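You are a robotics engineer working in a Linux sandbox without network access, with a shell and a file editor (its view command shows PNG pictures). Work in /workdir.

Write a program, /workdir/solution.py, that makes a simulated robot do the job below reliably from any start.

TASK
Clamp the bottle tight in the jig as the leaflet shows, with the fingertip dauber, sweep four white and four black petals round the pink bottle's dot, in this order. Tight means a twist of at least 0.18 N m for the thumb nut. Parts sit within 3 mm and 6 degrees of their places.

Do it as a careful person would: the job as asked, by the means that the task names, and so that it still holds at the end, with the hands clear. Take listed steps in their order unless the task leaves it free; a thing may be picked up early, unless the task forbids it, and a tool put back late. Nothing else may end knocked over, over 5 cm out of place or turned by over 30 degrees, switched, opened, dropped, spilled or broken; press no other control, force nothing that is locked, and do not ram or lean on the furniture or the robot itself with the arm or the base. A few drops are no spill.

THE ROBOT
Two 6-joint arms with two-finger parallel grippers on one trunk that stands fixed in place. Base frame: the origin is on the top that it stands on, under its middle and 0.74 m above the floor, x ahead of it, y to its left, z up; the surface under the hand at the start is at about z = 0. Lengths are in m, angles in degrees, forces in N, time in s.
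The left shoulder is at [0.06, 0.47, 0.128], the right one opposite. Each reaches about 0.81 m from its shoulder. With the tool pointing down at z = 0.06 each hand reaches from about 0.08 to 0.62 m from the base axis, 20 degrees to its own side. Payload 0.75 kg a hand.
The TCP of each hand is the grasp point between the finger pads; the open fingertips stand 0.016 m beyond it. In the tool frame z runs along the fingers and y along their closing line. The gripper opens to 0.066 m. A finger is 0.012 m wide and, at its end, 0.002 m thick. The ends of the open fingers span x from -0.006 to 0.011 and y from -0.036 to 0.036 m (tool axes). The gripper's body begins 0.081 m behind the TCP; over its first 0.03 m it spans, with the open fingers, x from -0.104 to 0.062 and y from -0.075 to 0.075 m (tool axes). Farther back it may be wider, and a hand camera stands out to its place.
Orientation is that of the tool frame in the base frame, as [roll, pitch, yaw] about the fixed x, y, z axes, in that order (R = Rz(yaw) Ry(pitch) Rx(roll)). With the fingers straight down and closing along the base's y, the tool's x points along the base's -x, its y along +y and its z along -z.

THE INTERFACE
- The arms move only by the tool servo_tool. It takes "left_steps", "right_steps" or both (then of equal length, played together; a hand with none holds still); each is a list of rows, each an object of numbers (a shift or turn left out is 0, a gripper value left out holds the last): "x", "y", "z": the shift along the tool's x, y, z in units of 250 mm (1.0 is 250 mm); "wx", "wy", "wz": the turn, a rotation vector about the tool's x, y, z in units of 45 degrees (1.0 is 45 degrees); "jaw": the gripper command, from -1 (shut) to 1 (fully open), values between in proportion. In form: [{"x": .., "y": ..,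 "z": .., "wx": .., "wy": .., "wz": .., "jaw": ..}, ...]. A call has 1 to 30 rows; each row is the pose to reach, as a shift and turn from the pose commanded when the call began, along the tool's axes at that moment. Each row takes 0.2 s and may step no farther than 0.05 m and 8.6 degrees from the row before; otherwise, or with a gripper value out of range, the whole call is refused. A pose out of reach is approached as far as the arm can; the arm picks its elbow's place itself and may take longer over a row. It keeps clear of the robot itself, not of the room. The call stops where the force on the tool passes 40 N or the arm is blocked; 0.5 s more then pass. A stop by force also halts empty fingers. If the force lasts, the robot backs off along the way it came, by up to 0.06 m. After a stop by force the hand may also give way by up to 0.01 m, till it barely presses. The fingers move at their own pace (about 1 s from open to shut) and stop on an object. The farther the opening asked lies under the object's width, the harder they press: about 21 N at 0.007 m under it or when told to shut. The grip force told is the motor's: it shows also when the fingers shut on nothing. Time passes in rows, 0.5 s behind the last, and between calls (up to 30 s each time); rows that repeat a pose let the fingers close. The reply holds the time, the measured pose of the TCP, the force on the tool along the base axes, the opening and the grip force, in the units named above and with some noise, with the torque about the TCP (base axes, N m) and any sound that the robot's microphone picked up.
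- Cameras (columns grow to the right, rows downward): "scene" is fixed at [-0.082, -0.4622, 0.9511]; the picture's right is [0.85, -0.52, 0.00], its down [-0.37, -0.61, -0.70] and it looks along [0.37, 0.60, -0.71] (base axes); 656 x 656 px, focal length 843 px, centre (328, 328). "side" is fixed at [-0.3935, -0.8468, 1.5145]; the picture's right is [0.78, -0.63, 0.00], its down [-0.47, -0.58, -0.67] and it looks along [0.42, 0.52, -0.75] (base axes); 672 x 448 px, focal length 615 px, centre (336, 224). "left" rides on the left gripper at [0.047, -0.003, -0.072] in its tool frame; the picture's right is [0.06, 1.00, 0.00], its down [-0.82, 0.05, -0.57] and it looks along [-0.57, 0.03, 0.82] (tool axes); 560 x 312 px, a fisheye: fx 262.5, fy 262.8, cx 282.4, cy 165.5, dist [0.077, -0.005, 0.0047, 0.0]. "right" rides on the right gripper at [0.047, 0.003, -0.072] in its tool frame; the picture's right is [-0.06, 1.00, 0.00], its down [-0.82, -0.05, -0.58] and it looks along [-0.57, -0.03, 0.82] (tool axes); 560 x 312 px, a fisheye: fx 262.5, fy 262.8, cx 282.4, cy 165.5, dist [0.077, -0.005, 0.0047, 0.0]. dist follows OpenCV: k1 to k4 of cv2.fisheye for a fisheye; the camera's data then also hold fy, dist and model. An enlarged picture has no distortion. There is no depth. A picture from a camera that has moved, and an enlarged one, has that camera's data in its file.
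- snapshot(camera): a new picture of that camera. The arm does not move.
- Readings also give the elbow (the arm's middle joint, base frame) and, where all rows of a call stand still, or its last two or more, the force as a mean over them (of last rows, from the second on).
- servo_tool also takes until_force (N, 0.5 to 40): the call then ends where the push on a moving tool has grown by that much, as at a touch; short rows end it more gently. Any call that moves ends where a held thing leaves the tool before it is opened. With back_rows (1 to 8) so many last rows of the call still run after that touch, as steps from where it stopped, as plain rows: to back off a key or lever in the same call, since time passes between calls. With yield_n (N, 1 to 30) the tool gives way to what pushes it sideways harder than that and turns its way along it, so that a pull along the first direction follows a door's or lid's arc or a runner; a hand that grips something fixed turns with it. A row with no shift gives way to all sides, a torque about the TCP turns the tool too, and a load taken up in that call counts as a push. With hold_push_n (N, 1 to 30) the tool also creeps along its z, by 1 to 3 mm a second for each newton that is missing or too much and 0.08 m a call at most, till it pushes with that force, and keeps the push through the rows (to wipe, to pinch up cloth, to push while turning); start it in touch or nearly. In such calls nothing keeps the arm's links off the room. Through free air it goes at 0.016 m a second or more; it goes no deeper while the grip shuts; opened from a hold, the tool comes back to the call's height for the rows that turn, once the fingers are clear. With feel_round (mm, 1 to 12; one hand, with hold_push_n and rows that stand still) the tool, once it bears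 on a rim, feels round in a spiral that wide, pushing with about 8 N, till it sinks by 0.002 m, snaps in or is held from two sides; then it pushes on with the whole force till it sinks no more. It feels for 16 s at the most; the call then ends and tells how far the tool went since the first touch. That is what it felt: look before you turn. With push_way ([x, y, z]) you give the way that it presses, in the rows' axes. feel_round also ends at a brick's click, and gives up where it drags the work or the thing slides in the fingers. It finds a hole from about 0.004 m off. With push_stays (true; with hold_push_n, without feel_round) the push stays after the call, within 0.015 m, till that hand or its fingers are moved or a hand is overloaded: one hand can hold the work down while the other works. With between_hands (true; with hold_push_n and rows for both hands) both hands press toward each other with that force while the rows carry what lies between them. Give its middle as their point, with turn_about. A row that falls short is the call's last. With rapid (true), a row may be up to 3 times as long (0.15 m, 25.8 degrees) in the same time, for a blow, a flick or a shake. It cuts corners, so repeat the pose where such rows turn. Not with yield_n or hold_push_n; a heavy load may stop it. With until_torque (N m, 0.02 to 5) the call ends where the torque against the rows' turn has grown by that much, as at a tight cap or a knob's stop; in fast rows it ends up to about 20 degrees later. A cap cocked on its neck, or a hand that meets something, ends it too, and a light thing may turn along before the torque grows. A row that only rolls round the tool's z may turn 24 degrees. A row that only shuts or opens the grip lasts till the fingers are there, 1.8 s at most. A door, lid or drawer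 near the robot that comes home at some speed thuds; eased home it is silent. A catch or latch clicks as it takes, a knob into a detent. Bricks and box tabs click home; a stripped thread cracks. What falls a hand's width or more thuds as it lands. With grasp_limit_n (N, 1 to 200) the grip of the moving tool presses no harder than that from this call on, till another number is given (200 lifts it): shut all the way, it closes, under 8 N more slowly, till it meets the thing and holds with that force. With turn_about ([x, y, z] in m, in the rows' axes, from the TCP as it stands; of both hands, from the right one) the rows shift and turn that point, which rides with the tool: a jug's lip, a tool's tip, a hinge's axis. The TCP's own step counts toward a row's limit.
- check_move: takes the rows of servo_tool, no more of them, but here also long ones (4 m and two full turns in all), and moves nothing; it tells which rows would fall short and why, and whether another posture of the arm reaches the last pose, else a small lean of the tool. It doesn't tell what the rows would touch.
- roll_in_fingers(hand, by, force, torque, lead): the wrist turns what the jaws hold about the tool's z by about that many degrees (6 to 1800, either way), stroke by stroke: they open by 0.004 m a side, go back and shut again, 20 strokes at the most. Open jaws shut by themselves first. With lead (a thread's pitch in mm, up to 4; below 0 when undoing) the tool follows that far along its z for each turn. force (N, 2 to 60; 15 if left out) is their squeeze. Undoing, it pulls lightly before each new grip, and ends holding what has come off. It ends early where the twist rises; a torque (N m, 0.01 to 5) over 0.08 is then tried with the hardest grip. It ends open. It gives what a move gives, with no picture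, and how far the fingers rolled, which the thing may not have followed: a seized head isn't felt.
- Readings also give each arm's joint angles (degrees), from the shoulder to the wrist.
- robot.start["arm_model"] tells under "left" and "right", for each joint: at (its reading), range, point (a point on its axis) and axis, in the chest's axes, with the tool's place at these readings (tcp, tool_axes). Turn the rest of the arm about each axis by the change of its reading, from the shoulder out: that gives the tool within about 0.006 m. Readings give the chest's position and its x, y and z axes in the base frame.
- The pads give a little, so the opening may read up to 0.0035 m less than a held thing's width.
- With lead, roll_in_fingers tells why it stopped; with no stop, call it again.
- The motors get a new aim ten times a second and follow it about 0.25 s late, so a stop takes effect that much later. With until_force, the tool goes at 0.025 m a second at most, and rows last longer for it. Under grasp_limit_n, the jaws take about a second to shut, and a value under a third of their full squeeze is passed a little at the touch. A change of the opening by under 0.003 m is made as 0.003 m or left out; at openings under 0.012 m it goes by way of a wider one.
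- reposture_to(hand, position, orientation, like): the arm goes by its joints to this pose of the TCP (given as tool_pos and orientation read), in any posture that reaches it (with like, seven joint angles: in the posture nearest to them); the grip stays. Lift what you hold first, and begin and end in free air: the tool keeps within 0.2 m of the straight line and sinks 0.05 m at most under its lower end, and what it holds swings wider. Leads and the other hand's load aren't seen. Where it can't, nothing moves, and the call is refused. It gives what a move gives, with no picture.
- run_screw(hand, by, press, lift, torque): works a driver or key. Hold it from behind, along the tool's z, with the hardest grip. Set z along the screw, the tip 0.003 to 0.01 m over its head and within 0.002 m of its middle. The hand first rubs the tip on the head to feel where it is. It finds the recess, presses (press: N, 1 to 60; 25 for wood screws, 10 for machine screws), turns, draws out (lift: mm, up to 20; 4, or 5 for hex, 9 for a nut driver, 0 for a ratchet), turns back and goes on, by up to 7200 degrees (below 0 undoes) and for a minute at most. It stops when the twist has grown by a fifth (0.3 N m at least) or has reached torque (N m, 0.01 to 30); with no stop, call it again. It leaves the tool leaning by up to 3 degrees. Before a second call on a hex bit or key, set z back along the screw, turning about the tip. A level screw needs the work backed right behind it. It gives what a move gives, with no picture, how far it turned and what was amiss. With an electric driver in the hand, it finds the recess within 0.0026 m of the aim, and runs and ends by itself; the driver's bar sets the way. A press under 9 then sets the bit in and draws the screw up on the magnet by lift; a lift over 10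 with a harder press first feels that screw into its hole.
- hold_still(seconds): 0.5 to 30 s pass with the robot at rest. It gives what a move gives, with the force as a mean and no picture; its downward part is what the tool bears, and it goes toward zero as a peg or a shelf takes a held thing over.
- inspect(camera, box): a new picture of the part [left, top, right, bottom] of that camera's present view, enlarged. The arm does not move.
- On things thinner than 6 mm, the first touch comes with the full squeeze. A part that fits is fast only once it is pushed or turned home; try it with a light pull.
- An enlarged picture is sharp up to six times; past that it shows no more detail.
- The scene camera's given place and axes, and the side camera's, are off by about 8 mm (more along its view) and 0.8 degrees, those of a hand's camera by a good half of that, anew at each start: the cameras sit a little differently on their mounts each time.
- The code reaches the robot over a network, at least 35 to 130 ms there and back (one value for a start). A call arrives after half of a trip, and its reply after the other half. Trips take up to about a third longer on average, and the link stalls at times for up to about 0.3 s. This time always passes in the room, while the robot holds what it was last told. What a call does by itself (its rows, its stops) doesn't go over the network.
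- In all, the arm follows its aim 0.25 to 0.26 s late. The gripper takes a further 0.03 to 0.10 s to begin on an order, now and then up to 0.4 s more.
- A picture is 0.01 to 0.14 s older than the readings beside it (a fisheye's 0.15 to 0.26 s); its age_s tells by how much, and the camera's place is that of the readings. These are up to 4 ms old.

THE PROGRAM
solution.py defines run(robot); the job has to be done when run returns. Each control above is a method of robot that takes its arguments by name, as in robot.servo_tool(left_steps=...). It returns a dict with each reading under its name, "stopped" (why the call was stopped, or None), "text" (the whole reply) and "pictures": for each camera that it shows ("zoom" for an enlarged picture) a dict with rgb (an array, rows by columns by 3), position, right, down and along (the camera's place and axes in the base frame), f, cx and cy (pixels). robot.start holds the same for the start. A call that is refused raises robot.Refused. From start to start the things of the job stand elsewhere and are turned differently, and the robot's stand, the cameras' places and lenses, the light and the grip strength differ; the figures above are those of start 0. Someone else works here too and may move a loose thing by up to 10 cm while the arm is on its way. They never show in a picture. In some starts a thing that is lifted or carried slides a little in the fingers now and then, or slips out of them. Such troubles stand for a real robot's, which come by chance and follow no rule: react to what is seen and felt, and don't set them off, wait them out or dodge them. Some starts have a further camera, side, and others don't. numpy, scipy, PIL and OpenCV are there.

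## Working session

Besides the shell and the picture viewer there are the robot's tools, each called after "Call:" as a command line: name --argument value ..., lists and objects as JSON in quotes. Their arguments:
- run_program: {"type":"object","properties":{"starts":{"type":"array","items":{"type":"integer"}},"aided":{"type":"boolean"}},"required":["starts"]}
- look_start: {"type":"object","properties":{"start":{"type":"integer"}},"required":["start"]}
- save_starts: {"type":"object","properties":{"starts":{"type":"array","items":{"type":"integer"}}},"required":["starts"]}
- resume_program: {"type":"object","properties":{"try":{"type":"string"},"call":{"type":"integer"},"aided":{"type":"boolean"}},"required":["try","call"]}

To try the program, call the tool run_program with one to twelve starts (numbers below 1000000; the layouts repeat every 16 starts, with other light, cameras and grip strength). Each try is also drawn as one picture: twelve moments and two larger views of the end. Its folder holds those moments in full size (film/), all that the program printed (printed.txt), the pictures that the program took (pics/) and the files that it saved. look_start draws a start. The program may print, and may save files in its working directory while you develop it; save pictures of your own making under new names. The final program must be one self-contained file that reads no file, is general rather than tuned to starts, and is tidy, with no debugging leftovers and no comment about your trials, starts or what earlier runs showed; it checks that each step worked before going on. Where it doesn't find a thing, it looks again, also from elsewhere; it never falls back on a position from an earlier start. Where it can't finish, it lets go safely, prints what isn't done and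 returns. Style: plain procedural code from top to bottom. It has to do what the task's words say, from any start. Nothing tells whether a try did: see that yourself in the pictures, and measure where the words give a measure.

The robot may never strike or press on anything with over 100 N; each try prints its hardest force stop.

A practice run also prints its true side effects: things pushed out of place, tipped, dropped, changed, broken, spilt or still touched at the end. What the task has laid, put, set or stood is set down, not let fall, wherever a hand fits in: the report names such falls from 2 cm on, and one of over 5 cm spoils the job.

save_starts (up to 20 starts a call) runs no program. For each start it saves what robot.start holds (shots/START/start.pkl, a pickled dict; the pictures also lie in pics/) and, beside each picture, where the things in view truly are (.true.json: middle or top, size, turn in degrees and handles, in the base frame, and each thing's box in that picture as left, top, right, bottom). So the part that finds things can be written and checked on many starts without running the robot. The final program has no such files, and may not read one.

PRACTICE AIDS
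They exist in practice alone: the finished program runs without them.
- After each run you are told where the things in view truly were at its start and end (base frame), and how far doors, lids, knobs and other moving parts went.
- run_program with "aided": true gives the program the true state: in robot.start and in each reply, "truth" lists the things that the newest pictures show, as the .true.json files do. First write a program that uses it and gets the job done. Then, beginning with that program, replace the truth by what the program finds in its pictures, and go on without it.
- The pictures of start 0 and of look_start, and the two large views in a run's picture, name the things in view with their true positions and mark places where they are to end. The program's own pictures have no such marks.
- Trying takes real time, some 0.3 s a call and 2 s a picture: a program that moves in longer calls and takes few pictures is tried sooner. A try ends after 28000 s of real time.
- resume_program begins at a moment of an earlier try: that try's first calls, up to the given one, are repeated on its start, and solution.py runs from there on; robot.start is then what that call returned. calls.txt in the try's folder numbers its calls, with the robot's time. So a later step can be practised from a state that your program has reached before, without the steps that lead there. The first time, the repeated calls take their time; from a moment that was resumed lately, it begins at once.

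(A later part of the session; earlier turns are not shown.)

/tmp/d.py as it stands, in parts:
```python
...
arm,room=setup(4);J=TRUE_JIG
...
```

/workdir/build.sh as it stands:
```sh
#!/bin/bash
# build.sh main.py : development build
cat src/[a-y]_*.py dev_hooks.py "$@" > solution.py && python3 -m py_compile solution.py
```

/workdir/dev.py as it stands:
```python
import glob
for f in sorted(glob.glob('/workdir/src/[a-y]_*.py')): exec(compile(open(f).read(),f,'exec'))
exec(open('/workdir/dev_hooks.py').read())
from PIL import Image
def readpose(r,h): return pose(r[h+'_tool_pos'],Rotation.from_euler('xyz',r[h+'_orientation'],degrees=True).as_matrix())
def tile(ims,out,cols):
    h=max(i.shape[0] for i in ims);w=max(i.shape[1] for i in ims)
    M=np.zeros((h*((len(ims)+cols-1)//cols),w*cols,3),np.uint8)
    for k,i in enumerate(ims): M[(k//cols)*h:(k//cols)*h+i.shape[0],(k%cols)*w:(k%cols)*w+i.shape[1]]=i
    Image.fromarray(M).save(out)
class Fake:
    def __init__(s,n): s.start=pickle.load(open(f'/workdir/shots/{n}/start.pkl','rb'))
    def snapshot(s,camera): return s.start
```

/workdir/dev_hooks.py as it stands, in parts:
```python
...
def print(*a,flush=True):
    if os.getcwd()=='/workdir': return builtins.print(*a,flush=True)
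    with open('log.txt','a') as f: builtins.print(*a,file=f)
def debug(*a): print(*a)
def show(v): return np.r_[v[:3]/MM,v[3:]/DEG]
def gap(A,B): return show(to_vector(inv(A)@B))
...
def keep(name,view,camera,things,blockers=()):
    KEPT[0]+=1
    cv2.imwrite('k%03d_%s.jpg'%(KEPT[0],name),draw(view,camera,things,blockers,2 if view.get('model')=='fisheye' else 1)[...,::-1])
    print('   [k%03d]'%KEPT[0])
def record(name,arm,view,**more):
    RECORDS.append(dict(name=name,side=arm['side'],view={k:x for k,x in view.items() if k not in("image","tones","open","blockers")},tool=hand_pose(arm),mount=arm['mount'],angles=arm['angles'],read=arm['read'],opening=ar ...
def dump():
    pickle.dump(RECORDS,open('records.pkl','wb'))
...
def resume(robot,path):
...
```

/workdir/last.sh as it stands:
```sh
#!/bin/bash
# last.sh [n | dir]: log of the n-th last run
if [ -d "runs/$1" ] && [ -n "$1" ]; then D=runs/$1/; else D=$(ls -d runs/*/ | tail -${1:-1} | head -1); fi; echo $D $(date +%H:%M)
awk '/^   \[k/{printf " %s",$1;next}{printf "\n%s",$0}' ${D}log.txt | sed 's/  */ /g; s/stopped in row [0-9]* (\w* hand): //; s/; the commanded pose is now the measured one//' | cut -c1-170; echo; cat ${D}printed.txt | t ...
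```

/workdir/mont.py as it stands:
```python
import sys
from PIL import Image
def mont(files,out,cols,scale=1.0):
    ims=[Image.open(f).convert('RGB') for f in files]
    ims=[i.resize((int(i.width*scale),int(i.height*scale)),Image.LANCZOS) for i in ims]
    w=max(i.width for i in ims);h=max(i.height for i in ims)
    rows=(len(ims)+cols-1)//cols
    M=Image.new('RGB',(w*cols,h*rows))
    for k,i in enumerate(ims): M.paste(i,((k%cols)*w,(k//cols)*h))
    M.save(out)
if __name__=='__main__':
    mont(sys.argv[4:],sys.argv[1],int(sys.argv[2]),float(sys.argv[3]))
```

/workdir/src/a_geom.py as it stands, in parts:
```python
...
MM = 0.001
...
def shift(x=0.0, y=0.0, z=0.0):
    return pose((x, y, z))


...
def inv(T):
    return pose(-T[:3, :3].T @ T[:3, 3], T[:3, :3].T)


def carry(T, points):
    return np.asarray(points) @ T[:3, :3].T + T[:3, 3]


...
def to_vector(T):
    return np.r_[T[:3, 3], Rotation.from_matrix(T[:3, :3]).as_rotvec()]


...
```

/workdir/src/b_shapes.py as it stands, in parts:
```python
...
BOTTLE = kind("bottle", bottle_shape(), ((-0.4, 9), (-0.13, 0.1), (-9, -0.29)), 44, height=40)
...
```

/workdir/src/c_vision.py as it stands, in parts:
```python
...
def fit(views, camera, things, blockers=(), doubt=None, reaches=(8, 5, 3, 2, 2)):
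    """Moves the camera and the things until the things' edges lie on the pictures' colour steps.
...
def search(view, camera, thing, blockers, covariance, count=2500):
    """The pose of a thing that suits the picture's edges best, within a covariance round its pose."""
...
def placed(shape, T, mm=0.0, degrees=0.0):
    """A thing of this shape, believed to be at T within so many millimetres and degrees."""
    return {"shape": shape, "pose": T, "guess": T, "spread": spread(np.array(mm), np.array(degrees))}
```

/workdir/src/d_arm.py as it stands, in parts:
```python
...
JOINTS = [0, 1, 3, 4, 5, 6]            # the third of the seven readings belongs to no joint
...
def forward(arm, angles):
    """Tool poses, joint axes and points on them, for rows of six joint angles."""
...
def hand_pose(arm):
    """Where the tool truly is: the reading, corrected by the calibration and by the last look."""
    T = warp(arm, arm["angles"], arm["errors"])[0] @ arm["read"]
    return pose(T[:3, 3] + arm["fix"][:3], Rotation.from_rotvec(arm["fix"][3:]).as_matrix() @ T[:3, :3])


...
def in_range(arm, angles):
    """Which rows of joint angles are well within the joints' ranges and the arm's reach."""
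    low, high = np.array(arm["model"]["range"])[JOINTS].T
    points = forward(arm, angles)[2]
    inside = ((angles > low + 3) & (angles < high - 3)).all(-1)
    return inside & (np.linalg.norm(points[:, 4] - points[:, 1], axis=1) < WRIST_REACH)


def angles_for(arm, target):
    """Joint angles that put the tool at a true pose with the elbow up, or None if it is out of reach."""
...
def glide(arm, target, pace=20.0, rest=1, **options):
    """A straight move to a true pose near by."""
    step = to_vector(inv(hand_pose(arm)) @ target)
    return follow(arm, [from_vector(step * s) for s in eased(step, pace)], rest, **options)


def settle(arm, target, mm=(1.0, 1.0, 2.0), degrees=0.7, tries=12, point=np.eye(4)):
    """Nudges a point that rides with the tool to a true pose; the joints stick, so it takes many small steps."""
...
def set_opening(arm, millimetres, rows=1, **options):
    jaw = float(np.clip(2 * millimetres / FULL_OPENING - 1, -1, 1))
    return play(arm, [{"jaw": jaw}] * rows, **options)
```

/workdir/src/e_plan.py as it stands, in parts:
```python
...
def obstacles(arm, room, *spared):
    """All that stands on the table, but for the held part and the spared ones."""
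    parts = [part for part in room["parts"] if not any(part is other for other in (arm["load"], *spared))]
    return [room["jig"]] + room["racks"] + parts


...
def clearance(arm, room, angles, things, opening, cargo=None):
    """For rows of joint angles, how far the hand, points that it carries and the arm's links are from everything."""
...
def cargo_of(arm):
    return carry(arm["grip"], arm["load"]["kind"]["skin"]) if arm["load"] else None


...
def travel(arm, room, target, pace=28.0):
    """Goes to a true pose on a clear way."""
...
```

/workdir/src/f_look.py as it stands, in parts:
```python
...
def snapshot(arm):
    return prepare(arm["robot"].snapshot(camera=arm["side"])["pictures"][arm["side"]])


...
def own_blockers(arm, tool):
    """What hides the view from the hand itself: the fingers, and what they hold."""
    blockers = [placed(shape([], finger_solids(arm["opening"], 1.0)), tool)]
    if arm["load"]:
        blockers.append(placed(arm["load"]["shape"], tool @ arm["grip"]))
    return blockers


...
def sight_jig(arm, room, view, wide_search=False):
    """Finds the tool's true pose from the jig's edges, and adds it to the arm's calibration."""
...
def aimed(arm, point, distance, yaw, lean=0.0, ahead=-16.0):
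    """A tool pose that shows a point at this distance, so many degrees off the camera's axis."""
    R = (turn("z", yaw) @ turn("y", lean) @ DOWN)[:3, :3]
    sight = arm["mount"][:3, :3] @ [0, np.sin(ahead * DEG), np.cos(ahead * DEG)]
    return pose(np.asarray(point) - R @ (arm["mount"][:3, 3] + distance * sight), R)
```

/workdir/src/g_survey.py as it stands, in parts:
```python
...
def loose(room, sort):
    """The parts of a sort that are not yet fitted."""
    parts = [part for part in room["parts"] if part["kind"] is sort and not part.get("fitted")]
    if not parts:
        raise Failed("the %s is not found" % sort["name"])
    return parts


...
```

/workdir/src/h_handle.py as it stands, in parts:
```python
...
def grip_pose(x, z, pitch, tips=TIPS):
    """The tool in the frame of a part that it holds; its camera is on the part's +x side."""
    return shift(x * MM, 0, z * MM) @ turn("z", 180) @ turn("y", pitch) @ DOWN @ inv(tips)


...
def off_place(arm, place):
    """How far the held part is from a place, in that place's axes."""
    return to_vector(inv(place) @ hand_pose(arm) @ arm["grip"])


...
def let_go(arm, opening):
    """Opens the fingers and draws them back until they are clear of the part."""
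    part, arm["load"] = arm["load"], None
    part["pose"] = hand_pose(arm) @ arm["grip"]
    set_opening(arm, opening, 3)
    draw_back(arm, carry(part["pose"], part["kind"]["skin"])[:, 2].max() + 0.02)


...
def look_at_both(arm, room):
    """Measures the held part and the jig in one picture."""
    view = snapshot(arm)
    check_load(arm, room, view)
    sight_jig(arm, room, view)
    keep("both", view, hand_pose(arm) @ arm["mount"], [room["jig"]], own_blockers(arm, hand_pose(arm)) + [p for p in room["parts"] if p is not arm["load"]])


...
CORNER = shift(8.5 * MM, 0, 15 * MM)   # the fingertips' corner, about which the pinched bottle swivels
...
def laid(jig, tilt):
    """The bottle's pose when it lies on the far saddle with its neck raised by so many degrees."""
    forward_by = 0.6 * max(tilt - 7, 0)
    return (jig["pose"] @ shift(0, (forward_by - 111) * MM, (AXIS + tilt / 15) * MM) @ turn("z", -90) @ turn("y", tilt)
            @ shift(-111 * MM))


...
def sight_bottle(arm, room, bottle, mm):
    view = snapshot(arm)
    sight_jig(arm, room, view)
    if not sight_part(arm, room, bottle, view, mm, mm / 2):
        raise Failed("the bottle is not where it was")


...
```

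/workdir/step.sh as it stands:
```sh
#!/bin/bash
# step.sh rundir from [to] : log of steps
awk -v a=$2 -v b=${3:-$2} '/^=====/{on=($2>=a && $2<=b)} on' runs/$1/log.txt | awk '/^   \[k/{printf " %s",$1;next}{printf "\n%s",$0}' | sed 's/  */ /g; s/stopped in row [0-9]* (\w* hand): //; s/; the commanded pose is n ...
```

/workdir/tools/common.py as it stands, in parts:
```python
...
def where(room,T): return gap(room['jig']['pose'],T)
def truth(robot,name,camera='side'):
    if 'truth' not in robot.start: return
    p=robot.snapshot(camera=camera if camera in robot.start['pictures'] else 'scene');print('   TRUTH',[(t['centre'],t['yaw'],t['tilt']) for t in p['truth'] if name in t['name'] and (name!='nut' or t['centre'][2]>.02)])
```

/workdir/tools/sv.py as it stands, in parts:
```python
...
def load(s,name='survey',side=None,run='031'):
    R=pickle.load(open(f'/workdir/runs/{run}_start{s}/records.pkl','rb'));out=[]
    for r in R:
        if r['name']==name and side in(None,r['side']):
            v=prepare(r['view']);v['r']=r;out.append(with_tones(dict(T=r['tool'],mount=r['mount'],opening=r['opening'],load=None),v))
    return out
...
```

```bash
cd /workdir; grep -E "lag|RESULT" runs/037_start8/log.txt | sed 's/  */ /g' | head -75; grep RESULT runs/037_start8/log.txt
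```

```text
 [ 0.1 0.48 19.22 0.48 0.49 0.39] lag 0.0
 [ 0.49 0.52 18.12 0.48 0.49 0.2 ] lag 0.4
 [ 0.77 0.08 16.19 0.26 0.21 -0.1 ] lag -1.0
 [ 0.84 -0.15 15.69 0.15 0.22 -0.1 ] lag -1.0
 [ 2.17 -1.12 13.47 -0.18 -0.25 -0.11] lag -2.8
 [ 1.98 -0.95 13.16 -0.29 -0.35 -0.11] lag -2.6
 [ 1.19 -0.69 13.15 -0.18 -0.26 -0.11] lag -2.1
 [ 1.04 -0.61 13.05 -0.19 -0.25 -0.11] lag -1.7
 [ 0.86 -0.34 12.44 -0.19 -0.26 0.29] lag -1.8
 [-0.26 0.36 12.44 -0.08 -0.07 0.3 ] lag -1.3
 [-0.27 0.46 12.44 -0.07 -0.07 0.2 ] lag 0.2
 [-0.28 0.57 12.35 -0.07 -0.06 0.1 ] lag 1.6
 [-0.16 0.98 12.25 0.03 -0.07 0.1 ] lag 2.0
 [-0.06 1. 12.15 0.03 -0.07 0. ] lag 2.4
 [ 0.09 1.2 12.26 0.03 0.03 -0.19] lag 3.0
 [ 0.31 1.01 9.45 0.13 0.03 -0.18] lag 0.7
 [ 0.29 0.98 8.04 0.12 0.04 -0.17] lag -0.2
RESULT True [ 0.29 0.98 8.04 0.12 0.04 -0.17]
 [ 0.47 0.33 17.91 -0.05 0.09 -0.12] lag 0.0
 [ 0.46 0.42 18.01 -0.05 0.09 -0.12] lag 1.6
 [-1.86 1.96 17.84 0.58 0.35 -0.2 ] lag 2.9
 [-1.93 1.84 17.54 0.58 0.35 -0.2 ] lag 3.1
 [-1.19 0.95 16.83 0.47 0.25 -0.2 ] lag 2.9
 [-1.33 0.31 16.71 0.17 0.47 0.3 ] lag 3.3
 [ 0.55 -1.4 15.99 -0.27 0.01 -0.02] lag 3.1
 [ 1.37 -0.18 15.91 -0.08 -0.21 -0.12] lag 3.5
 [ 0.97 -0.48 15.71 0.03 -0.21 -0.12] lag 3.8
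 [ 0.17 -0.47 14.91 0.03 -0.11 -0.11] lag 3.5
 [ 0.23 -0.55 14.11 0.03 -0.2 -0.11] lag 4.2
 [ 0.19 -0.6 13.7 -0.08 -0.2 0.19] lag 4.3
 [ 0.2 -0.6 13.3 -0.09 -0.21 0.39] lag 4.4
 [-0.52 0.69 12.3 0.24 0.07 0.31] lag 3.9
 [-0.45 0.68 12.2 0.24 0.07 0.11] lag 4.3
 [-0.34 0.7 12. 0.24 0.07 0.11] lag 4.6
 [ 0.44 0.08 10.46 -0.27 0.02 -0.3 ] lag 3.5
 [ 0.21 0.35 9.56 -0.17 0.12 -0.39] lag 4.1
 [ 0.1 0.33 8.56 -0.17 0.21 -0.18] lag 4.6
RESULT True [ 0.1 0.33 8.56 -0.17 0.21 -0.18]
 [ 0.25 0.51 18.97 0.28 0.01 -0.06] lag 0.0
 [-0.26 0.42 18.47 0.27 0.02 -0.05] lag -0.0
 [-1.05 0.68 18.56 0.38 0.11 -0.05] lag 1.6
 [-1.15 0.79 18.56 0.39 0.11 -0.05] lag 2.1
 [-2.05 -0.54 18.12 -0.11 0.34 0.53] lag 2.1
 [-1.56 0.44 18.02 -0.11 0.34 0.33] lag 2.5
 [-0.8 1.26 18.04 0.09 0.24 -0.26] lag 3.1
 [-0.67 1.25 17.94 0.08 0.23 -0.26] lag 3.5
 [-0.76 0.88 17.84 0.08 0.12 0.04] lag 3.9
 [ 0.23 -0.14 16.44 -0.03 0.04 0.13] lag 3.0
 [ 0.25 -0.23 15.94 -0.03 0.04 0.14] lag 4.0
 [-0.38 0.34 14.93 0.07 0.13 0.15] lag 4.5
 [-0.68 0.21 14.02 0.07 0.23 0.16] lag 5.1
 [-0.56 0.25 13.82 0.08 0.23 0.16] lag 5.4
 [-0.37 0.24 13.62 0.07 0.14 -0.04] lag 5.7
 [ 0.13 0.47 13.23 0.07 0.03 -0.15] lag 6.8
 [ 0.16 0.6 10.92 -0.06 -0.15 -0.15] lag 5.9
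 [ 0.16 0.82 10.22 0.05 -0.05 -0.13] lag 5.7
 [ 0.25 0.71 9.71 0.05 -0.05 -0.13] lag 5.7
 [ 0.16 0.82 8.81 0.15 0.04 -0.12] lag 5.3
RESULT True [ 0.16 0.82 8.81 0.15 0.04 -0.12]
 [ 0.47 -0.85 19.15 -0.28 -0.36 -0.4 ] lag 0.0
 [ 0.48 -1.17 18.64 -0.29 -0.46 -0.3 ] lag -0.0
 [-0.03 -0.68 18.44 -0.28 -0.37 0. ] lag 0.3
 [-1.11 -0.08 18.44 -0.06 -0.08 0.03] lag 0.8
 [-0.95 0.11 18.24 -0.07 -0.08 0.03] lag 1.1
 [-1.29 0.29 17.83 0.05 0.11 -0.05] lag 1.2
 [-0.64 0.3 17.23 -0.06 0.02 -0.06] lag 1.1
 [ 0.17 -0.24 16.03 -0.07 0.02 -0.06] lag 0.4
 [-0.03 0.08 15.53 0.04 0.11 -0.04] lag 1.4
 [-0.12 0.29 15.43 0.05 0.11 -0.04] lag 2.8
 [-0.21 0.1 13.42 0.05 0.21 -0.03] lag 2.3
 [-0.06 0.17 12.12 0.04 0.22 0.08] lag 2.5
 [ 0.08 -0.01 10.91 0.14 0.21 0.09] lag 2.8
 [0.25 0.05 8.71 0.13 0.21 0.1 ] lag 2.1
RESULT True [0.25 0.05 8.71 0.13 0.21 0.1 ]
 [-0.04 0.04 17.89 0.31 -0.86 -0.77] lag 0.0
RESULT True [ 0.29  0.98  8.04  0.12  0.04 -0.17]
RESULT True [ 0.1   0.33  8.56 -0.17  0.21 -0.18]
RESULT True [ 0.16  0.82  8.81  0.15  0.04 -0.12]
RESULT True [0.25 0.05 8.71 0.13 0.21 0.1 ]
RESULT True [-0.14  0.07  8.11  0.15  0.15 -0.03]
RESULT True [ 0.22  0.35  8.61 -0.05 -0.07  0.04]
RESULT True [-0.42  0.15  8.22  0.24  0.24 -0.  ]
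RESULT True [-0.13  0.54  8.2   0.05 -0.    0.17]
```

```bash
cd /workdir; cat > /tmp/t1.py <<'EOF'
exec(open('/workdir/dev.py').read());exec(open('/workdir/tools/common.py').read())
st=pickle.load(open('/workdir/runs/036_start3/state_10.pkl','rb'));arm=st['left'];room=st['room']
print(arm['angles'],in_range(arm,arm['angles']),np.array(arm['model']['range'])[JOINTS].T)
p=forward(arm,arm['angles'])[2];print(np.linalg.norm(p[0,4]-p[0,1]))
print(where(room,hand_pose(arm)),clearance(arm,room,arm['angles'],obstacles(arm,room),arm['opening'],cargo_of(arm)))
EOF
python3 /tmp/t1.py; ./step.sh 036_start4 30 32 | grep -v "jig match" | cut -c1-120 | head -40
```

```text
[ 59.3  61.6  15.2  17.  112.9  69.2] [False] [[-175. -104.    2. -175. -105. -175.]
 [ 175.   70.  178.  175.  126.  175.]]
0.6056065032649065
[  23.14 -133.42   99.08    0.87 -159.25   -0.98] [0.02]

===== 30 put_dauber_back attempt 0 call 1097 t 1591.1
load match 0.97 of 134 [-0. -0.02 -0.04 0.03 -0.16 0. ] [k180]
dauber's block match 0.97 of 123 [-1.09 -0.51 -0.52 0.13 0.06 0.69] [k181]
load match 0.97 of 134 [-0.01 0.04 -0.03 0.03 -0.13 -0. ] [k182]
dauber's block match 0.96 of 134 [ 0.14 -0.05 -0.05 0.15 0.12 -0.18] [k183]
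eased [-1.48 0.18 31.67 -0.02 0.32 -0.37] 22.655190285400774
Trouble: the dauber does not go into its block
===== 31 put_dauber_back attempt 1 call 1137 t 1627.9
load match 0.98 of 134 [ 0.06 -0.05 0.06 -0.04 -0.11 -0. ] [k184]
dauber's block match 0.95 of 117 [-0.04 0.56 0.33 0.12 0.07 0.21] [k185]
load match 0.97 of 134 [-0.02 0.03 -0. 0.02 0.1 -0. ] [k186]
dauber's block match 0.94 of 134 [-1.17 -0.12 -0.91 -0.03 0.09 -0.2 ] [k187]
eased [-1.61 -0.56 16.87 -0.03 0.42 -0.15] 7.757797987680905
Trouble: the dauber does not go into its block
===== 32 put_dauber_back attempt 2 call 1188 t 1671.2
load match 1.00 of 131 [-5.1 0.2 0.78 0.36 7.53 -0. ] [k188]
dauber's block match 0.96 of 119 [ 0.85 -0.61 0.37 -0.15 -0.03 0.07] [k189]
load match 0.98 of 131 [-1. 0.15 -0.27 0.1 0.95 0. ] [k190]
dauber's block match 0.97 of 152 [-0.43 0.11 0.18 -0.2 0.12 0.09] [k191]
eased [-0.41 0.53 0.74 0.22 -0.13 -0.02] -5.242927991167307
dauber match 0.95 of 84 [-0.47 0.78 -1.82 -0.13 -0.11 0. ] [k192]
```

```bash
cd /workdir; for s in 1 2 4 6 9 10 11 12; do echo "## $s"; grep -E "^held|^over|^low|^down \[|^bottle off|TRUTH|^slid|^closed 4|^closed 5|=====.*bar" runs/036_start$s/log.txt | awk '/^held/{on=1} /=====/{on=0} on' | sed 's/  */ /g' | head -16 | cut -c1-110 | awk '/^bottle off/{printf "\n%s",$0;next}/^(held|over|low|down)/{printf "\n%s",$0;next}{printf " | %s",$0}'; echo; done
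```

```text
## 1

held 50.3 -28.596173374809087 [-1.01 0.02 2.64 -0. -3.42 0.15]
over [-4.18 -0.6 11.81 0.57 -0.29 0.03] 50.3 -28.75141214916911
low [ 0.38 0.57 -1.18 -1.39 -0.74 -0.04] 48.599999999999994 -31.683913567504455
down [ 4.35 2.36 4.33 0.16 -0.29 0.04] 48.300000000000004
bottle off [ 4.82 0.25 0.83 -0. 0.29 -0.09] |  TRUTH [([0.275, 0.104, 0.073], 0.0, 89)] | closed 47.300000000000004 | slid [-1.69 -0.5 -0.32 -0.1 0.1 0.18]
bottle off [ 2.78 -0.37 0.53 -0.1 0.4 0.16] |  TRUTH [([0.275, 0.106, 0.073], 0.0, 89)] | closed 46.9 | slid [ 0.24 0.37 -0.77 0.01 -0.3 0.2 ]
bottle off [ 2.42 -0.65 1.53 0.01 0.03 0.48] |  TRUTH [([0.274, 0.107, 0.073], 0.0, 89)] | closed 47.6 | slid [ 0.37 -0.02 -0.58 -0.09 -0.3 0.39]
## 2

held 48.599999999999994 -31.023669290645294 [ 1.52 1.14 0.38 -0. -2.42 2.87]
over [-5.94 0.6 13.86 0.8 -0.47 0.31] 48.599999999999994 -31.26247822147627
low [-1.14 -1.07 -7.08 -1.24 -3.01 0.62] 47.0 -34.507757047252774
down [ 3.62 1.33 9.12 0.59 -0.9 -1.03] 46.699999999999996
bottle off [ 4.54 0.71 1.37 0. 0.34 -0.24] |  TRUTH [([0.275, 0.105, 0.073], 0.0, 89)] | closed 47.0 | slid [-1.03 -0.08 0.21 0.14 0.07 -0.28]
bottle off [ 1.84 -0.09 2.01 0.14 0.36 0.26] |  TRUTH [([0.275, 0.108, 0.073], 0.0, 89)] | closed 47.5 | slid [ 0.12 0.12 -0.61 -0.27 -0.02 -0.14]
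bottle off [ 2.41 -0.11 1.48 -0.27 0.29 -0.03] |  TRUTH [([0.275, 0.107, 0.073], 0.0, 89)] | closed 47.0 | slid [-0.89 -0.08 -0.61 0.01 0.1 0.21]
## 4

held 50.0 -28.9781495651601 [-0.65 0.24 2.95 0. -3.32 0.35]
over [-3.45 -1.46 9.12 -0.29 0.1 0.13] 50.0 -29.028980381692325
low [ 2.08 3.36 3.18 0.32 1.23 -1.53] 48.599999999999994 -31.76629824882063
down [ 3.89 1.37 10.21 0.66 -0.84 -0.81] 47.6
bottle off [ 4.37 0.11 0.23 -0. 0.21 -0.13] |  TRUTH [([0.275, 0.104, 0.072], 0.0, 89)] | closed 46.5 | slid [-0.99 -0.39 0.5 -0.01 0.02 -0.3 ]
bottle off [ 1.24 -0. 1.13 -0.01 0.15 -0.27] |  TRUTH [([0.275, 0.108, 0.073], 0.0, 89)]
## 6

held 50.6 -28.450836727250632 [-1.15 0.54 2.58 0. -2.94 1.4 ]
over [-5.36 0.69 14.21 0.56 -0.04 0.21] 50.4 -28.458323111870996
low [-2.54 -1.25 -3.73 0.43 -1.84 0.73] 49.099999999999994 -30.624346194831027
down [ 5.62 1.9 6.82 0.29 -0.73 -0.8 ] 49.0
bottle off [ 4.58 0.56 0.44 -0. 0.3 -0.17] |  TRUTH [([0.275, 0.104, 0.072], 0.0, 89)] | closed 46.699999999999996 | slid [ 0.06 -0.72 0.13 0. -0.11 0.21]
bottle off [ 4.86 0.72 0.44 0. 0.14 -0.39] |  TRUTH [([0.275, 0.104, 0.072], 0.0, 90)] | closed 46.9 | slid [ 0.36 -0.37 0.22 0. -0.12 0.01]
bottle off [4.37 0.03 0.5 0. 0.16 0.2 ] |  TRUTH [([0.275, 0.104, 0.072], 0.0, 90)] | closed 46.6 | slid [ 0.47 -0.2 -0.08 -0.2 -0.2 0.28]
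## 9

held 49.5 -29.632047306387406 [ 0.16 0.45 -0.26 0. -2.2 1.23]
over [-3.5 -0.76 12.4 0.34 -0.59 0.16] 49.5 -30.08388651617769
low [-2.17 2.15 -0.86 -0.98 -0.67 -0.95] 47.300000000000004 -33.746541278277455
down [ 2.21 0.75 7.24 0.83 -0.64 -0.69] 47.1
bottle off [ 4.84 0.55 1.2 -0. 0.27 -0.47] |  TRUTH [([0.276, 0.104, 0.073], -1.0, 89)] | closed 46.9 | slid [-0.5 -0.2 0.5 -0. 0.21 0.4 ]
bottle off [ 3.53 -0.29 1.14 -0. 0.44 0.37] |  TRUTH [([0.275, 0.106, 0.073], 0.0, 89)] | closed 47.1 | slid [ 0.38 -0.41 -0.53 -0.1 -0.1 0.18]
bottle off [ 3.81 -0.33 1.5 -0.1 0.29 0.3 ] |  TRUTH [([0.275, 0.106, 0.073], 0.0, 89)] | closed 47.300000000000004 | slid [ 0.24 -0.52 -0.06 -0.21 -0.33 -0.24]
## 10

held 47.4 -33.06064939522971 [ 3.55 0.88 0.73 0. -2.36 1.93]
over [-5.22 0.57 13.81 0.63 -0.04 0.24] 47.4 -33.27395477252577
low [-0.25 2.27 -0.6 1.21 -0.65 -1.03] 46.699999999999996 -36.08083052763726
down [-0.3 0.54 3.36 0.3 -0.03 -0.35] 46.4
bottle off [ 1.82 0.56 1.41 -0. 0.17 -0.32] |  TRUTH [([0.275, 0.108, 0.073], 0.0, 89)] | closed 47.0 | slid [ 0.1 0.37 0.53 0.08 -0.22 -0.08]
bottle off [ 0.72 0.4 2.03 0.08 -0.02 -0.21] |  TRUTH [([0.275, 0.109, 0.073], 0.0, 89)]
## 11

held 49.599999999999994 -29.584224613042775 [ 0.03 0.21 1.76 0. -2.8 0.43]
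over [-3.05 -0.68 9.19 0.12 -0.05 -0.06] 49.599999999999994 -29.608982523917394
low [ 6.02 1.4 2.78 0.27 0.94 -0.49] 47.6 -33.015168297933606
down [-0.97 -0.6 2.9 0.01 -0.05 0.14] 47.300000000000004
bottle off [ 0.39 -0.51 1.83 0. 0.14 0.34] |  TRUTH [([0.275, 0.11, 0.073], 0.0, 89)]
## 12

held 50.0 -28.87448791547941 [-0.73 0.09 2.64 0. -3.19 0.09]
over [-4.96 -0.28 13.52 0.64 -0.11 0.24] 50.0 -29.093835466749383
low [ 3.48 -1.92 -1.3 -1.06 -0.69 0.61] 48.800000000000004 -31.171673142080554
down [-1.76 0.25 3.19 0.29 -0.15 -0.13] 48.5
bottle off [-0.01 0.29 1.94 -0. 0.16 -0.24] |  TRUTH [([0.275, 0.11, 0.073], 0.0, 89)]
```

```bash
cd /workdir; cat > /tmp/x21.py <<'EOF'
def run(robot):
    robot,left,right,room=resume(robot,'/workdir/runs/036_start6/state_13.pkl')
    arm=left
    bottle=loose(room,BOTTLE)[0]
    place = laid(room["jig"], 0)
    for pinch,goal in ((-50,0),(-50,4),(-50,0),(-50,-4),(-50,0),(-34,4),(-34,0)):
        grip = grip_pose(pinch, 0, 10, CORNER)
        set_opening(arm, 60, 2)
        travel(arm, room, bottle["pose"] @ grip @ shift(z=-0.055))
        sight_bottle(arm, room, bottle, 3)
        off = to_vector(inv(place) @ bottle["pose"])
        debug("PINCH",pinch,"GOAL",goal,"bottle off", show(off));truth(arm["robot"], "pink")
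        bottle["pose"] = place @ shift(off[0])
        debug("room", clearance(arm,room,angles_for(arm,bottle["pose"] @ grip),obstacles(arm,room,bottle),60))
        glide(arm, bottle["pose"] @ grip, 8)
        settle(arm, bottle["pose"] @ grip, (1.5, 1.0, 1.5), 1.0)
        set_opening(arm, 0, 3)
        arm["load"], arm["grip"] = bottle, inv(hand_pose(arm)) @ bottle["pose"]
        debug("closed",arm["opening"]);truth(arm["robot"], "pink")
        settle(arm, place@shift(goal*MM), (0.5, 3, 3), 3, point=arm["grip"])
        debug("slid", show(off_place(arm, place)),arm["force"]);truth(arm["robot"], "pink")
        look_at_both(arm,room)
        debug("seen", show(off_place(arm, place)))
        set_opening(arm,60,3)
        debug("opened", show(off_place(arm, place)));truth(arm["robot"], "pink")
        let_go(arm, 60)
EOF
./build.sh tools/common.py /tmp/x21.py
```

```text
(no output)
```

Call:
resume_program --try "036_start6" --call 417 --aided true

```text
start 6: the program crashed; ended at 731 s after 43 calls; force stops 0; side effects: none; picture: runs/038_start6/film.png
truly, at the start (base frame, m): bottle saddle middle [0.435, 0.574, 0.023], turned -80.0 degrees; end stop middle [0.43, 0.485, 0.043], turned -90.0 degrees; bottle saddle middle [0.305, 0.396, 0.023], turned 165.0 degrees; end stop middle [0.43, 0.385, 0.043], turned -90.0 degrees; neck rest middle [0.223, 0.45, 0.037], turned -35.0 degrees; clamp bar middle [0.325, 0.564, 0.007], turned -82.0 degrees; pink bottle middle [0.43, 0.1, 0.04], turned 0.0 degrees; thumb nut middle [0.295, 0.502, 0.009], turned 156.0 degrees; thumb nut middle [0.109, 0.269, 0.009], turned 45.0 degrees; fingertip dauber middle [0.432, -0.125, 0.05], turned -90.0 degrees; drying rack middle [0.28, -0.285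, 0.014], turned -90.0 degrees; jig leaflet middle [0.626, 0.13, 0.133], turned -88.0 degrees; drying rack leaflet middle [0.624, -0.335, 0.133], turned -90.0 degrees; resin palette middle [0.456, -0.229, 0.008], turned 98.0 degrees
truly, at the end (base frame, m): bottle saddle middle [0.275, 0.095, 0.029], turned -90.0 degrees; end stop middle [0.275, -0.046, 0.045], turned -90.0 degrees; bottle saddle middle [0.275, 0.005, 0.029], turned 90.0 degrees; end stop middle [0.275, 0.264, 0.045], turned -90.0 degrees; neck rest middle [0.275, 0.201, 0.055], turned 90.0 degrees; clamp bar middle [0.325, 0.564, 0.007], turned -82.0 degrees; pink bottle middle [0.274, 0.107, 0.073], turned 1.0 degrees; thumb nut middle [0.295, 0.502, 0.009], turned 156.0 degrees; thumb nut middle [0.109, 0.269, 0.009], turned 45.0 degrees; fingertip dauber middle [0.432, -0.125, 0.05], turned -90.0 degrees; jig leaflet middle [0.626, 0.13, 0.133], turned -88.0 degrees; drying rack middle [0.28, -0.285, 0.014], turned -90.0 degrees; drying rack leaflet middle [0.624, -0.335, 0.133], turned -90.0 degrees; resin palette middle [0.456, -0.229, 0.008], turned 98.0 degrees
Traceback (most recent call last):
  File "solution.py", line 2184, in run
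    sight_bottle(arm, room, bottle, 3)
    ~~~~~~~~~~~~^^^^^^^^^^^^^^^^^^^^^^
  File "solution.py", line 1519, in sight_bottle
    raise Failed("the bottle is not where it was")
<run_path>.Failed: the bottle is not where it was
```

```bash
cd /workdir; ./last.sh | cut -c1-120
```

```text
runs/038_start6/ 02:44

way with 0 vias; gaps [20. 11.98]
jig match 0.93 of 120 [-0.08 -0.01 -0.26 0.14 -0.2 0.08]
bottle match 0.99 of 89 [ 3.94 0.33 1.03 -0. 0.26 -0.17] [k001]
PINCH -50 GOAL 0 bottle off [ 2.02 0.18 0.31 0.03 0.76 -0.07]
 TRUTH [([0.275, 0.107, 0.073], 0.0, 89)]
room [0.]
closed 42.4
 TRUTH [([0.275, 0.107, 0.073], 0.0, 89)]
slid [ 2.15 0.1 0.81 0.28 -0.31 0.07] [ 13.8 -35.1 1. ]
 TRUTH [([0.275, 0.107, 0.073], 0.0, 89)]
load match 1.00 of 93 [ 0.58 0.22 0.9 -0. 1.03 -0.43] [k002]
jig match 0.97 of 38 [ 0.16 -0.13 0.25 0.05 0.06 -0.25] [k003]
seen [ 2.73 0.32 1.72 0.28 0.72 -0.36]
opened [ -0.33 -10.94 1.09 -0.31 1.7 -2.82]
 TRUTH [([0.275, 0.107, 0.073], 0.0, 89)]
way with 1 vias; gaps [13.46 20. 14.58]
jig match 0.97 of 143 [ 0.2 0.43 -0.48 0.21 -0.23 -0.06]
bottle match 0.41 of 102 [-0.49 4.43 0.39 -0. 0.03 -1.44] [k004]

Traceback (most recent call last):
  File "solution.py", line 2184, in run
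    sight_bottle(arm, room, bottle, 3)
    ~~~~~~~~~~~~^^^^^^^^^^^^^^^^^^^^^^
  File "solution.py", line 1519, in sight_bottle
    raise Failed("the bottle is not where it was")
<run_path>.Failed: the bottle is not where it was
```

```bash
cd /workdir; sed -i 's/for pinch,goal in .*/for pinch,pitch,goal in ((-50,-8,0),(-50,-8,4),(-50,-8,-4),(-50,-8,0),(-34,10,4),(-34,10,-2),(-34,10,2)):/; s/grip_pose(pinch, 0, 10, CORNER)/grip_pose(pinch, 0, pitch, CORNER)/; s/obstacles(arm,room,bottle),60))/obstacles(arm,room,bottle),60)\/MM)/' /tmp/x21.py; ./build.sh tools/common.py /tmp/x21.py
```

```text
(no output)
```

Call:
resume_program --try "036_start6" --call 417 --aided true

```text
start 6: the program ran to its end; ended at 847 s after 171 calls; force stops 0; side effects: none; picture: runs/039_start6/film.png
truly, at the start (base frame, m): bottle saddle middle [0.435, 0.574, 0.023], turned -80.0 degrees; end stop middle [0.43, 0.485, 0.043], turned -90.0 degrees; bottle saddle middle [0.305, 0.396, 0.023], turned 165.0 degrees; end stop middle [0.43, 0.385, 0.043], turned -90.0 degrees; neck rest middle [0.223, 0.45, 0.037], turned -35.0 degrees; clamp bar middle [0.325, 0.564, 0.007], turned -82.0 degrees; pink bottle middle [0.43, 0.1, 0.04], turned 0.0 degrees; thumb nut middle [0.295, 0.502, 0.009], turned 156.0 degrees; thumb nut middle [0.109, 0.269, 0.009], turned 45.0 degrees; fingertip dauber middle [0.432, -0.125, 0.05], turned -90.0 degrees; drying rack middle [0.28, -0.285, 0.014], turned -90.0 degrees; jig leaflet middle [0.626, 0.13, 0.133], turned -88.0 degrees; drying rack leaflet middle [0.624, -0.335, 0.133], turned -90.0 degrees; resin palette middle [0.456, -0.229, 0.008], turned 98.0 degrees
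truly, at the end (base frame, m): bottle saddle middle [0.275, 0.095, 0.029], turned -90.0 degrees; end stop middle [0.275, -0.046, 0.045], turned -90.0 degrees; bottle saddle middle [0.275, 0.005, 0.029], turned 90.0 degrees; end stop middle [0.275, 0.264, 0.045], turned -90.0 degrees; neck rest middle [0.276, 0.201, 0.055], turned 90.0 degrees; clamp bar middle [0.325, 0.564, 0.007], turned -82.0 degrees; pink bottle middle [0.274, 0.108, 0.073], turned 0.0 degrees; thumb nut middle [0.295, 0.502, 0.009], turned 156.0 degrees; thumb nut middle [0.109, 0.269, 0.009], turned 45.0 degrees; fingertip dauber middle [0.432, -0.125, 0.05], turned -90.0 degrees; jig leaflet middle [0.626, 0.13, 0.133], turned -88.0 degrees; drying rack middle [0.28, -0.285, 0.014], turned -90.0 degrees; drying rack leaflet middle [0.624, -0.335, 0.133], turned -90.0 degrees; resin palette middle [0.456, -0.229, 0.008], turned 98.0 degrees
```

```bash
cd /workdir; ./last.sh | grep -v -E "^way|^bottle match"| cut -c1-120
```

```text
runs/039_start6/ 02:48

jig match 0.93 of 127 [-0.06 0.64 -0.51 0.17 -0.03 -0.06]
PINCH -50 GOAL 0 bottle off [ 2.03 0.07 0.42 0.03 0.85 -0.12]
 TRUTH [([0.275, 0.107, 0.073], 0.0, 89)]
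room [14.41]
closed 41.9
 TRUTH [([0.275, 0.107, 0.073], 0.0, 89)]
slid [ 0.17 -0.19 -0.99 0.01 0.2 -0.1 ] [ 4.2 -9.9 1.1]
 TRUTH [([0.275, 0.108, 0.072], 0.0, 90)]
load match 0.99 of 75 [ 0.57 0.11 1.98 -0. -0.6 -0.35] [k002]
jig match 0.89 of 38 [-0.43 -0.14 -0.34 -0.04 -0.06 -0.02] [k003]
seen [ 0.75 -0.09 0.99 0.01 -0.39 -0.44]
opened [-2.73 1.86 0.02 -0.47 -0.19 0.03]
 TRUTH [([0.275, 0.106, 0.073], 0.0, 89)]
jig match 0.89 of 141 [-0.11 0.49 -0.28 0.21 -0.06 -0.09]
PINCH -50 GOAL 4 bottle off [ 2.67 0.23 0.9 -0.47 0.33 -0.04]
 TRUTH [([0.275, 0.106, 0.073], 0.0, 89)]
room [14.82]
closed 41.8
 TRUTH [([0.275, 0.106, 0.073], 0.0, 89)]
slid [ 4.31 -0.11 -0.6 -0.09 0.2 -0.29] [-2.3 5.7 3.5]
 TRUTH [([0.275, 0.105, 0.073], 0.0, 90)]
load match 0.99 of 74 [ 0.14 0.18 1.43 0. -0.02 -0.07] [k005]
jig match 0.85 of 39 [-0.27 -0.11 -0.29 -0.07 -0.01 0.07] [k006]
seen [ 4.45 0.08 0.83 -0.09 0.18 -0.37]
opened [ 5.6 -0.29 0.83 -0. -0.03 -0.38]
 TRUTH [([0.275, 0.105, 0.073], 0.0, 89)]
jig match 0.93 of 135 [ 0.14 0.6 -0.38 0.21 -0.04 0.04]
PINCH -50 GOAL -4 bottle off [ 5.61 0.28 1.84 -0. 0.08 -0.22]
 TRUTH [([0.275, 0.105, 0.073], 0.0, 89)]
room [17.65]
closed 41.9
 TRUTH [([0.275, 0.104, 0.073], 0.0, 89)]
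slid [-4.06 -0.75 -0.21 -0.09 -0.13 -0.26] [ 4.9 -12.5 2.6]
 TRUTH [([0.275, 0.114, 0.073], -1.0, 90)]
load match 0.97 of 75 [-0.35 0.24 1.64 0. -0.41 -0.49] [k008]
jig match 0.88 of 24 [-0.3 -0.17 -0.37 -0. -0.07 -0.03] [k009]
seen [-4.41 -0.51 1.43 -0.09 -0.54 -0.75]
opened [-10.61 2.72 0.04 -0.33 0.35 -0.72]
 TRUTH [([0.275, 0.111, 0.073], 0.0, 89)]
jig match 0.93 of 136 [ 0.01 0.49 -0.29 0.16 -0.25 -0.08]
PINCH -50 GOAL 0 bottle off [-7.77 -0.28 -1.33 -0.33 0.34 0.04]
 TRUTH [([0.275, 0.111, 0.073], 0.0, 89)]
room [7.65]
closed 40.199999999999996
 TRUTH [([0.275, 0.111, 0.073], 0.0, 89)]
slid [-1.09 0.85 -0.73 -0.1 0.32 -0.11] [2.6 4.4 2.8]
 TRUTH [([0.275, 0.104, 0.072], 0.0, 90)]
load match 0.99 of 72 [ 4.25 -0.76 -0.08 -0. 1.1 0.23] [k011]
jig match 0.87 of 30 [0.26 0.01 0.02 0.03 0.06 0.05] [k012]
seen [ 3.16 0.08 -0.83 -0.09 1.42 0.12]
opened [10.82 -4.66 0.04 0.14 0.25 0.52]
 TRUTH [([0.275, 0.104, 0.072], 0.0, 90)]
jig match 0.92 of 169 [ 0.23 -0.17 -0.43 0.18 -0.26 -0.05]
PINCH -34 GOAL 4 bottle off [6.18 0.34 1.67 0.14 0.29 0.09]
 TRUTH [([0.275, 0.104, 0.072], 0.0, 90)]
room [10.64]
closed 47.0
 TRUTH [([0.275, 0.104, 0.072], 0.0, 90)]
slid [ 3.92 -0.38 -0.2 -0.1 -0.1 0.19] [ 5.1 -10.1 0.6]
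 TRUTH [([0.275, 0.107, 0.073], 0.0, 91)]
load match 1.00 of 105 [-0.66 0.64 2.21 0. -0.66 0.25] [k014]
jig match 0.89 of 35 [ 0.01 0.07 0.4 -0.13 -0.02 0.02] [k015]
seen [ 3.26 0.27 2.01 -0.1 -0.76 0.44]
opened [-0.46 0.08 0.27 -0.26 -0.28 -0.21]
 TRUTH [([0.275, 0.104, 0.072], 0.0, 90)]
jig match 0.94 of 171 [-0.23 0.32 -0.17 0.12 -0.28 0.07]
PINCH -34 GOAL -2 bottle off [ 3.68 0.14 0.32 -0.26 -0.07 0.2 ]
 TRUTH [([0.275, 0.104, 0.072], 0.0, 90)]
room [9.52]
closed 46.4
 TRUTH [([0.275, 0.104, 0.072], 0.0, 90)]
slid [-2.33 -0.28 -0.11 0.02 -0.03 -0.29] [ 1.2 -1.8 2.8]
 TRUTH [([0.275, 0.11, 0.073], 0.0, 90)]
load match 0.98 of 104 [ 1.74 -0.14 1.87 0. -0.55 0.05] [k017]
jig match 1.00 of 33 [-0.01 -0.23 0.15 -0.02 0.12 -0.15] [k018]
seen [-0.59 -0.43 1.76 0.02 -0.58 -0.24]
opened [-0.63 1.11 1.52 0.31 -0.59 0.01]
 TRUTH [([0.275, 0.108, 0.073], 0.0, 89)]
jig match 0.92 of 172 [-0.23 0.23 -0.18 0.22 -0.12 0.03]
PINCH -34 GOAL 2 bottle off [ 2.18 -0.03 2.42 0.31 -0.29 0.24]
 TRUTH [([0.275, 0.108, 0.073], 0.0, 89)]
room [8.89]
closed 47.699999999999996
 TRUTH [([0.274, 0.108, 0.073], 1.0, 90)]
slid [ 2.18 -0. -0. 0. 0. 0. ] [-0.04 0.59 2.89]
 TRUTH [([0.274, 0.108, 0.073], 1.0, 90)]
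load match 0.98 of 105 [-0.66 -0.72 1.85 -0. -0.06 0.61] [k020]
jig match 0.87 of 39 [-0.02 -0.21 0.11 0.01 0.04 -0.02] [k021]
seen [ 1.52 -0.72 1.85 -0. -0.06 0.61]
opened [ 1.2 -0.6 1.47 0.01 0.04 0.61]
 TRUTH [([0.274, 0.108, 0.073], 0.0, 89)]
```

```bash
cd /workdir; cat > /tmp/x22.py <<'EOF'
def run(robot):
    robot,left,right,room=resume(robot,'/workdir/runs/036_start6/state_13.pkl')
    arm=left
    bottle=loose(room,BOTTLE)[0]
    place = laid(room["jig"], 0)
    grip = grip_pose(-50, 0, -8, CORNER)
    set_opening(arm, 60, 2)
    for move in (-4,-4,3,4,0):
        t=[t['centre'] for t in robot.snapshot(camera='scene')['truth'] if 'pink' in t['name']][0]
        for name,T in (('C',aimed(arm,carry(place,[-0.10,0,0]),0.2,180,10)),('D',aimed(arm,carry(place,[-0.10,0,0]),0.2,-90,10)),('B',place@shift(-0.06,0,0.08)@grip),('A',place @ grip @ shift(z=-0.075))):
            travel(arm, room, T)
            view=snapshot(arm)
            sight_jig(arm, room, view)
            record(name,arm,view,truth=t,room=room)
            seen = placed(bottle["shape"], place, (6, 0.7, 0.7), (0, 0.3, 0.3))
            blockers = own_blockers(arm, hand_pose(arm)) + obstacles(arm, room, bottle)
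            seen["pose"] = search(view, hand_pose(arm) @ arm["mount"], seen, blockers, np.diag(seen["spread"] ** 2), 1200)
            fit([view], hand_pose(arm) @ arm["mount"], [seen], blockers, reaches=(4, 3, 2, 2))
            keep(name,view,hand_pose(arm) @ arm["mount"], [seen], blockers)
            debug("VIEW",name,"true %.0f"%(110-t[1]*1000),gap(place,seen["pose"]),"%.2f of %d"%(seen["match"],seen["count"]))
        if not move: break
        bottle["pose"]=place@shift(0.11-t[1])
        glide(arm, bottle["pose"] @ grip, 8)
        settle(arm, bottle["pose"] @ grip, (1.5, 1.0, 1.5), 1.0)
        set_opening(arm, 0, 3)
        arm["load"], arm["grip"] = bottle, inv(hand_pose(arm)) @ bottle["pose"]
        settle(arm, bottle["pose"]@shift(move*MM), (0.5, 3, 3), 3, point=arm["grip"])
        debug("slid", move, show(off_place(arm, place)),arm["force"]);truth(arm["robot"], "pink")
        let_go(arm, 60)
    dump()
EOF
./build.sh tools/common.py /tmp/x22.py
```

```text
(no output)
```

Call:
resume_program --try "036_start6" --call 417 --aided true

```text
start 6: the program ran to its end; ended at 907 s after 131 calls; force stops 0; side effects: none; picture: runs/040_start6/film.png
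truly, at the start (base frame, m): bottle saddle middle [0.435, 0.574, 0.023], turned -80.0 degrees; end stop middle [0.43, 0.485, 0.043], turned -90.0 degrees; bottle saddle middle [0.305, 0.396, 0.023], turned 165.0 degrees; end stop middle [0.43, 0.385, 0.043], turned -90.0 degrees; neck rest middle [0.223, 0.45, 0.037], turned -35.0 degrees; clamp bar middle [0.325, 0.564, 0.007], turned -82.0 degrees; pink bottle middle [0.43, 0.1, 0.04], turned 0.0 degrees; thumb nut middle [0.295, 0.502, 0.009], turned 156.0 degrees; thumb nut middle [0.109, 0.269, 0.009], turned 45.0 degrees; fingertip dauber middle [0.432, -0.125, 0.05], turned -90.0 degrees; drying rack middle [0.28, -0.285, 0.014], turned -90.0 degrees; jig leaflet middle [0.626, 0.13, 0.133], turned -88.0 degrees; drying rack leaflet middle [0.624, -0.335, 0.133], turned -90.0 degrees; resin palette middle [0.456, -0.229, 0.008], turned 98.0 degrees
truly, at the end (base frame, m): bottle saddle middle [0.275, 0.095, 0.029], turned -90.0 degrees; end stop middle [0.275, -0.046, 0.045], turned -90.0 degrees; bottle saddle middle [0.275, 0.005, 0.029], turned 90.0 degrees; end stop middle [0.275, 0.264, 0.045], turned -90.0 degrees; neck rest middle [0.276, 0.201, 0.055], turned 90.0 degrees; clamp bar middle [0.325, 0.564, 0.007], turned -82.0 degrees; pink bottle middle [0.275, 0.104, 0.072], turned 0.0 degrees; thumb nut middle [0.295, 0.502, 0.009], turned 156.0 degrees; thumb nut middle [0.109, 0.269, 0.009], turned 45.0 degrees; fingertip dauber middle [0.432, -0.125, 0.05], turned -90.0 degrees; jig leaflet middle [0.626, 0.13, 0.133], turned -88.0 degrees; drying rack middle [0.28, -0.285, 0.014], turned -90.0 degrees; drying rack leaflet middle [0.624, -0.335, 0.133], turned -90.0 degrees; resin palette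 middle [0.456, -0.229, 0.008], turned 98.0 degrees
```

```bash
cd /workdir; grep -E "VIEW|slid|TRUTH|jig" runs/040_start6/log.txt | sed 's/  */ /g' | awk '/^jig/{j=$3" "$5;next}{print $0,"  jig",j}'| cut -c1-120; python3 mont.py /tmp/m.png 2 0.6 runs/040_start6/k00[1-4]*
```

```text
VIEW C true 3 [ 2.31 0.3 0.6 -0. -0.12 0.04] 1.00 of 197   jig 0.94 251
VIEW D true 3 [ 2.51 0.05 0.47 0. -0.11 -0.12] 0.99 of 226   jig 0.97 283
VIEW B true 3 [ 0.97 -0.03 -0.01 0. -0. 0.01] 0.88 of 25   jig 0.96 130
VIEW A true 3 [ 1.96 0.06 0.4 -0. 0.14 -0.08] 0.99 of 90   jig 0.92 143
slid -4 [-0.62 -0.51 0.14 0.1 -0. 0.29] [ 3. -4.6 -0.9]   jig 0.92 143
 TRUTH [([0.274, 0.111, 0.073], 0.0, 90)]   jig 0.92 143
VIEW C true 2 [ 1.54 0.13 0.23 -0. 0.03 0.35] 1.00 of 210   jig 0.95 278
VIEW D true 2 [ 1.74 -0.21 0.55 0. -0.17 0.17] 0.97 of 230   jig 0.97 282
VIEW B true 2 [ 0.06 -0.56 0.03 0. 0.01 0.16] 0.96 of 27   jig 0.98 129
VIEW A true 2 [ 1.24 -0.29 0.43 -0. 0.15 0.14] 0.98 of 91   jig 0.89 144
slid -4 [-1.63 -0.12 -0.65 -0.19 -0. 0.14] [ 5. -11.9 -0.1]   jig 0.89 144
 TRUTH [([0.275, 0.111, 0.073], 0.0, 90)]   jig 0.89 144
VIEW C true 4 [ 3.02 0.58 0.2 0. -0.04 0.02] 1.00 of 212   jig 0.95 281
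VIEW D true 4 [ 2.8 0.28 0.65 0. -0.12 -0.24] 0.98 of 227   jig 0.95 277
VIEW B true 4 [ 0.21 0.29 -0.01 0. -0. -0.08] 0.88 of 26   jig 0.98 130
VIEW A true 4 [ 2.51 0.29 0.38 0. 0.14 -0.07] 0.99 of 90   jig 0.87 143
slid 3 [ 5.66 0.26 -0.72 -0.18 0.31 -0.18] [-0.8 5.5 9. ]   jig 0.87 143
 TRUTH [([0.276, 0.104, 0.072], -1.0, 90)]   jig 0.87 143
VIEW C true 6 [ 4.67 0.98 0.16 0. -0.22 -0.69] 1.00 of 203   jig 0.94 276
VIEW D true 6 [ 4.68 0.75 0.59 -0. -0.08 -0.82] 1.00 of 223   jig 0.97 303
VIEW B true 6 [-3.55 0.68 0.03 -0. 0.01 -0.18] 0.67 of 30   jig 0.98 130
VIEW A true 6 [ 4.09 1.28 0.03 0. 0.02 -0.49] 0.98 of 88   jig 0.92 143
slid 4 [ 6.5 1.54 -0.23 -0.17 0.7 -0.1 ] [-8.2 27.7 17.3]   jig 0.92 143
 TRUTH [([0.276, 0.104, 0.073], -1.0, 89)]   jig 0.92 143
VIEW C true 6 [ 4.84 0.01 0.17 -0. -0.02 0.19] 1.00 of 210   jig 0.97 277
VIEW D true 6 [ 4.55 -0.29 0.36 -0. -0.14 0.03] 0.96 of 230   jig 0.97 310
VIEW B true 6 [ 3.87 -0.45 -0.04 0. -0.01 0.12] 0.91 of 22   jig 0.95 130
VIEW A true 6 [ 4.56 -0.35 0.26 -0. 0.1 0.12] 0.97 of 88   jig 0.90 146
```

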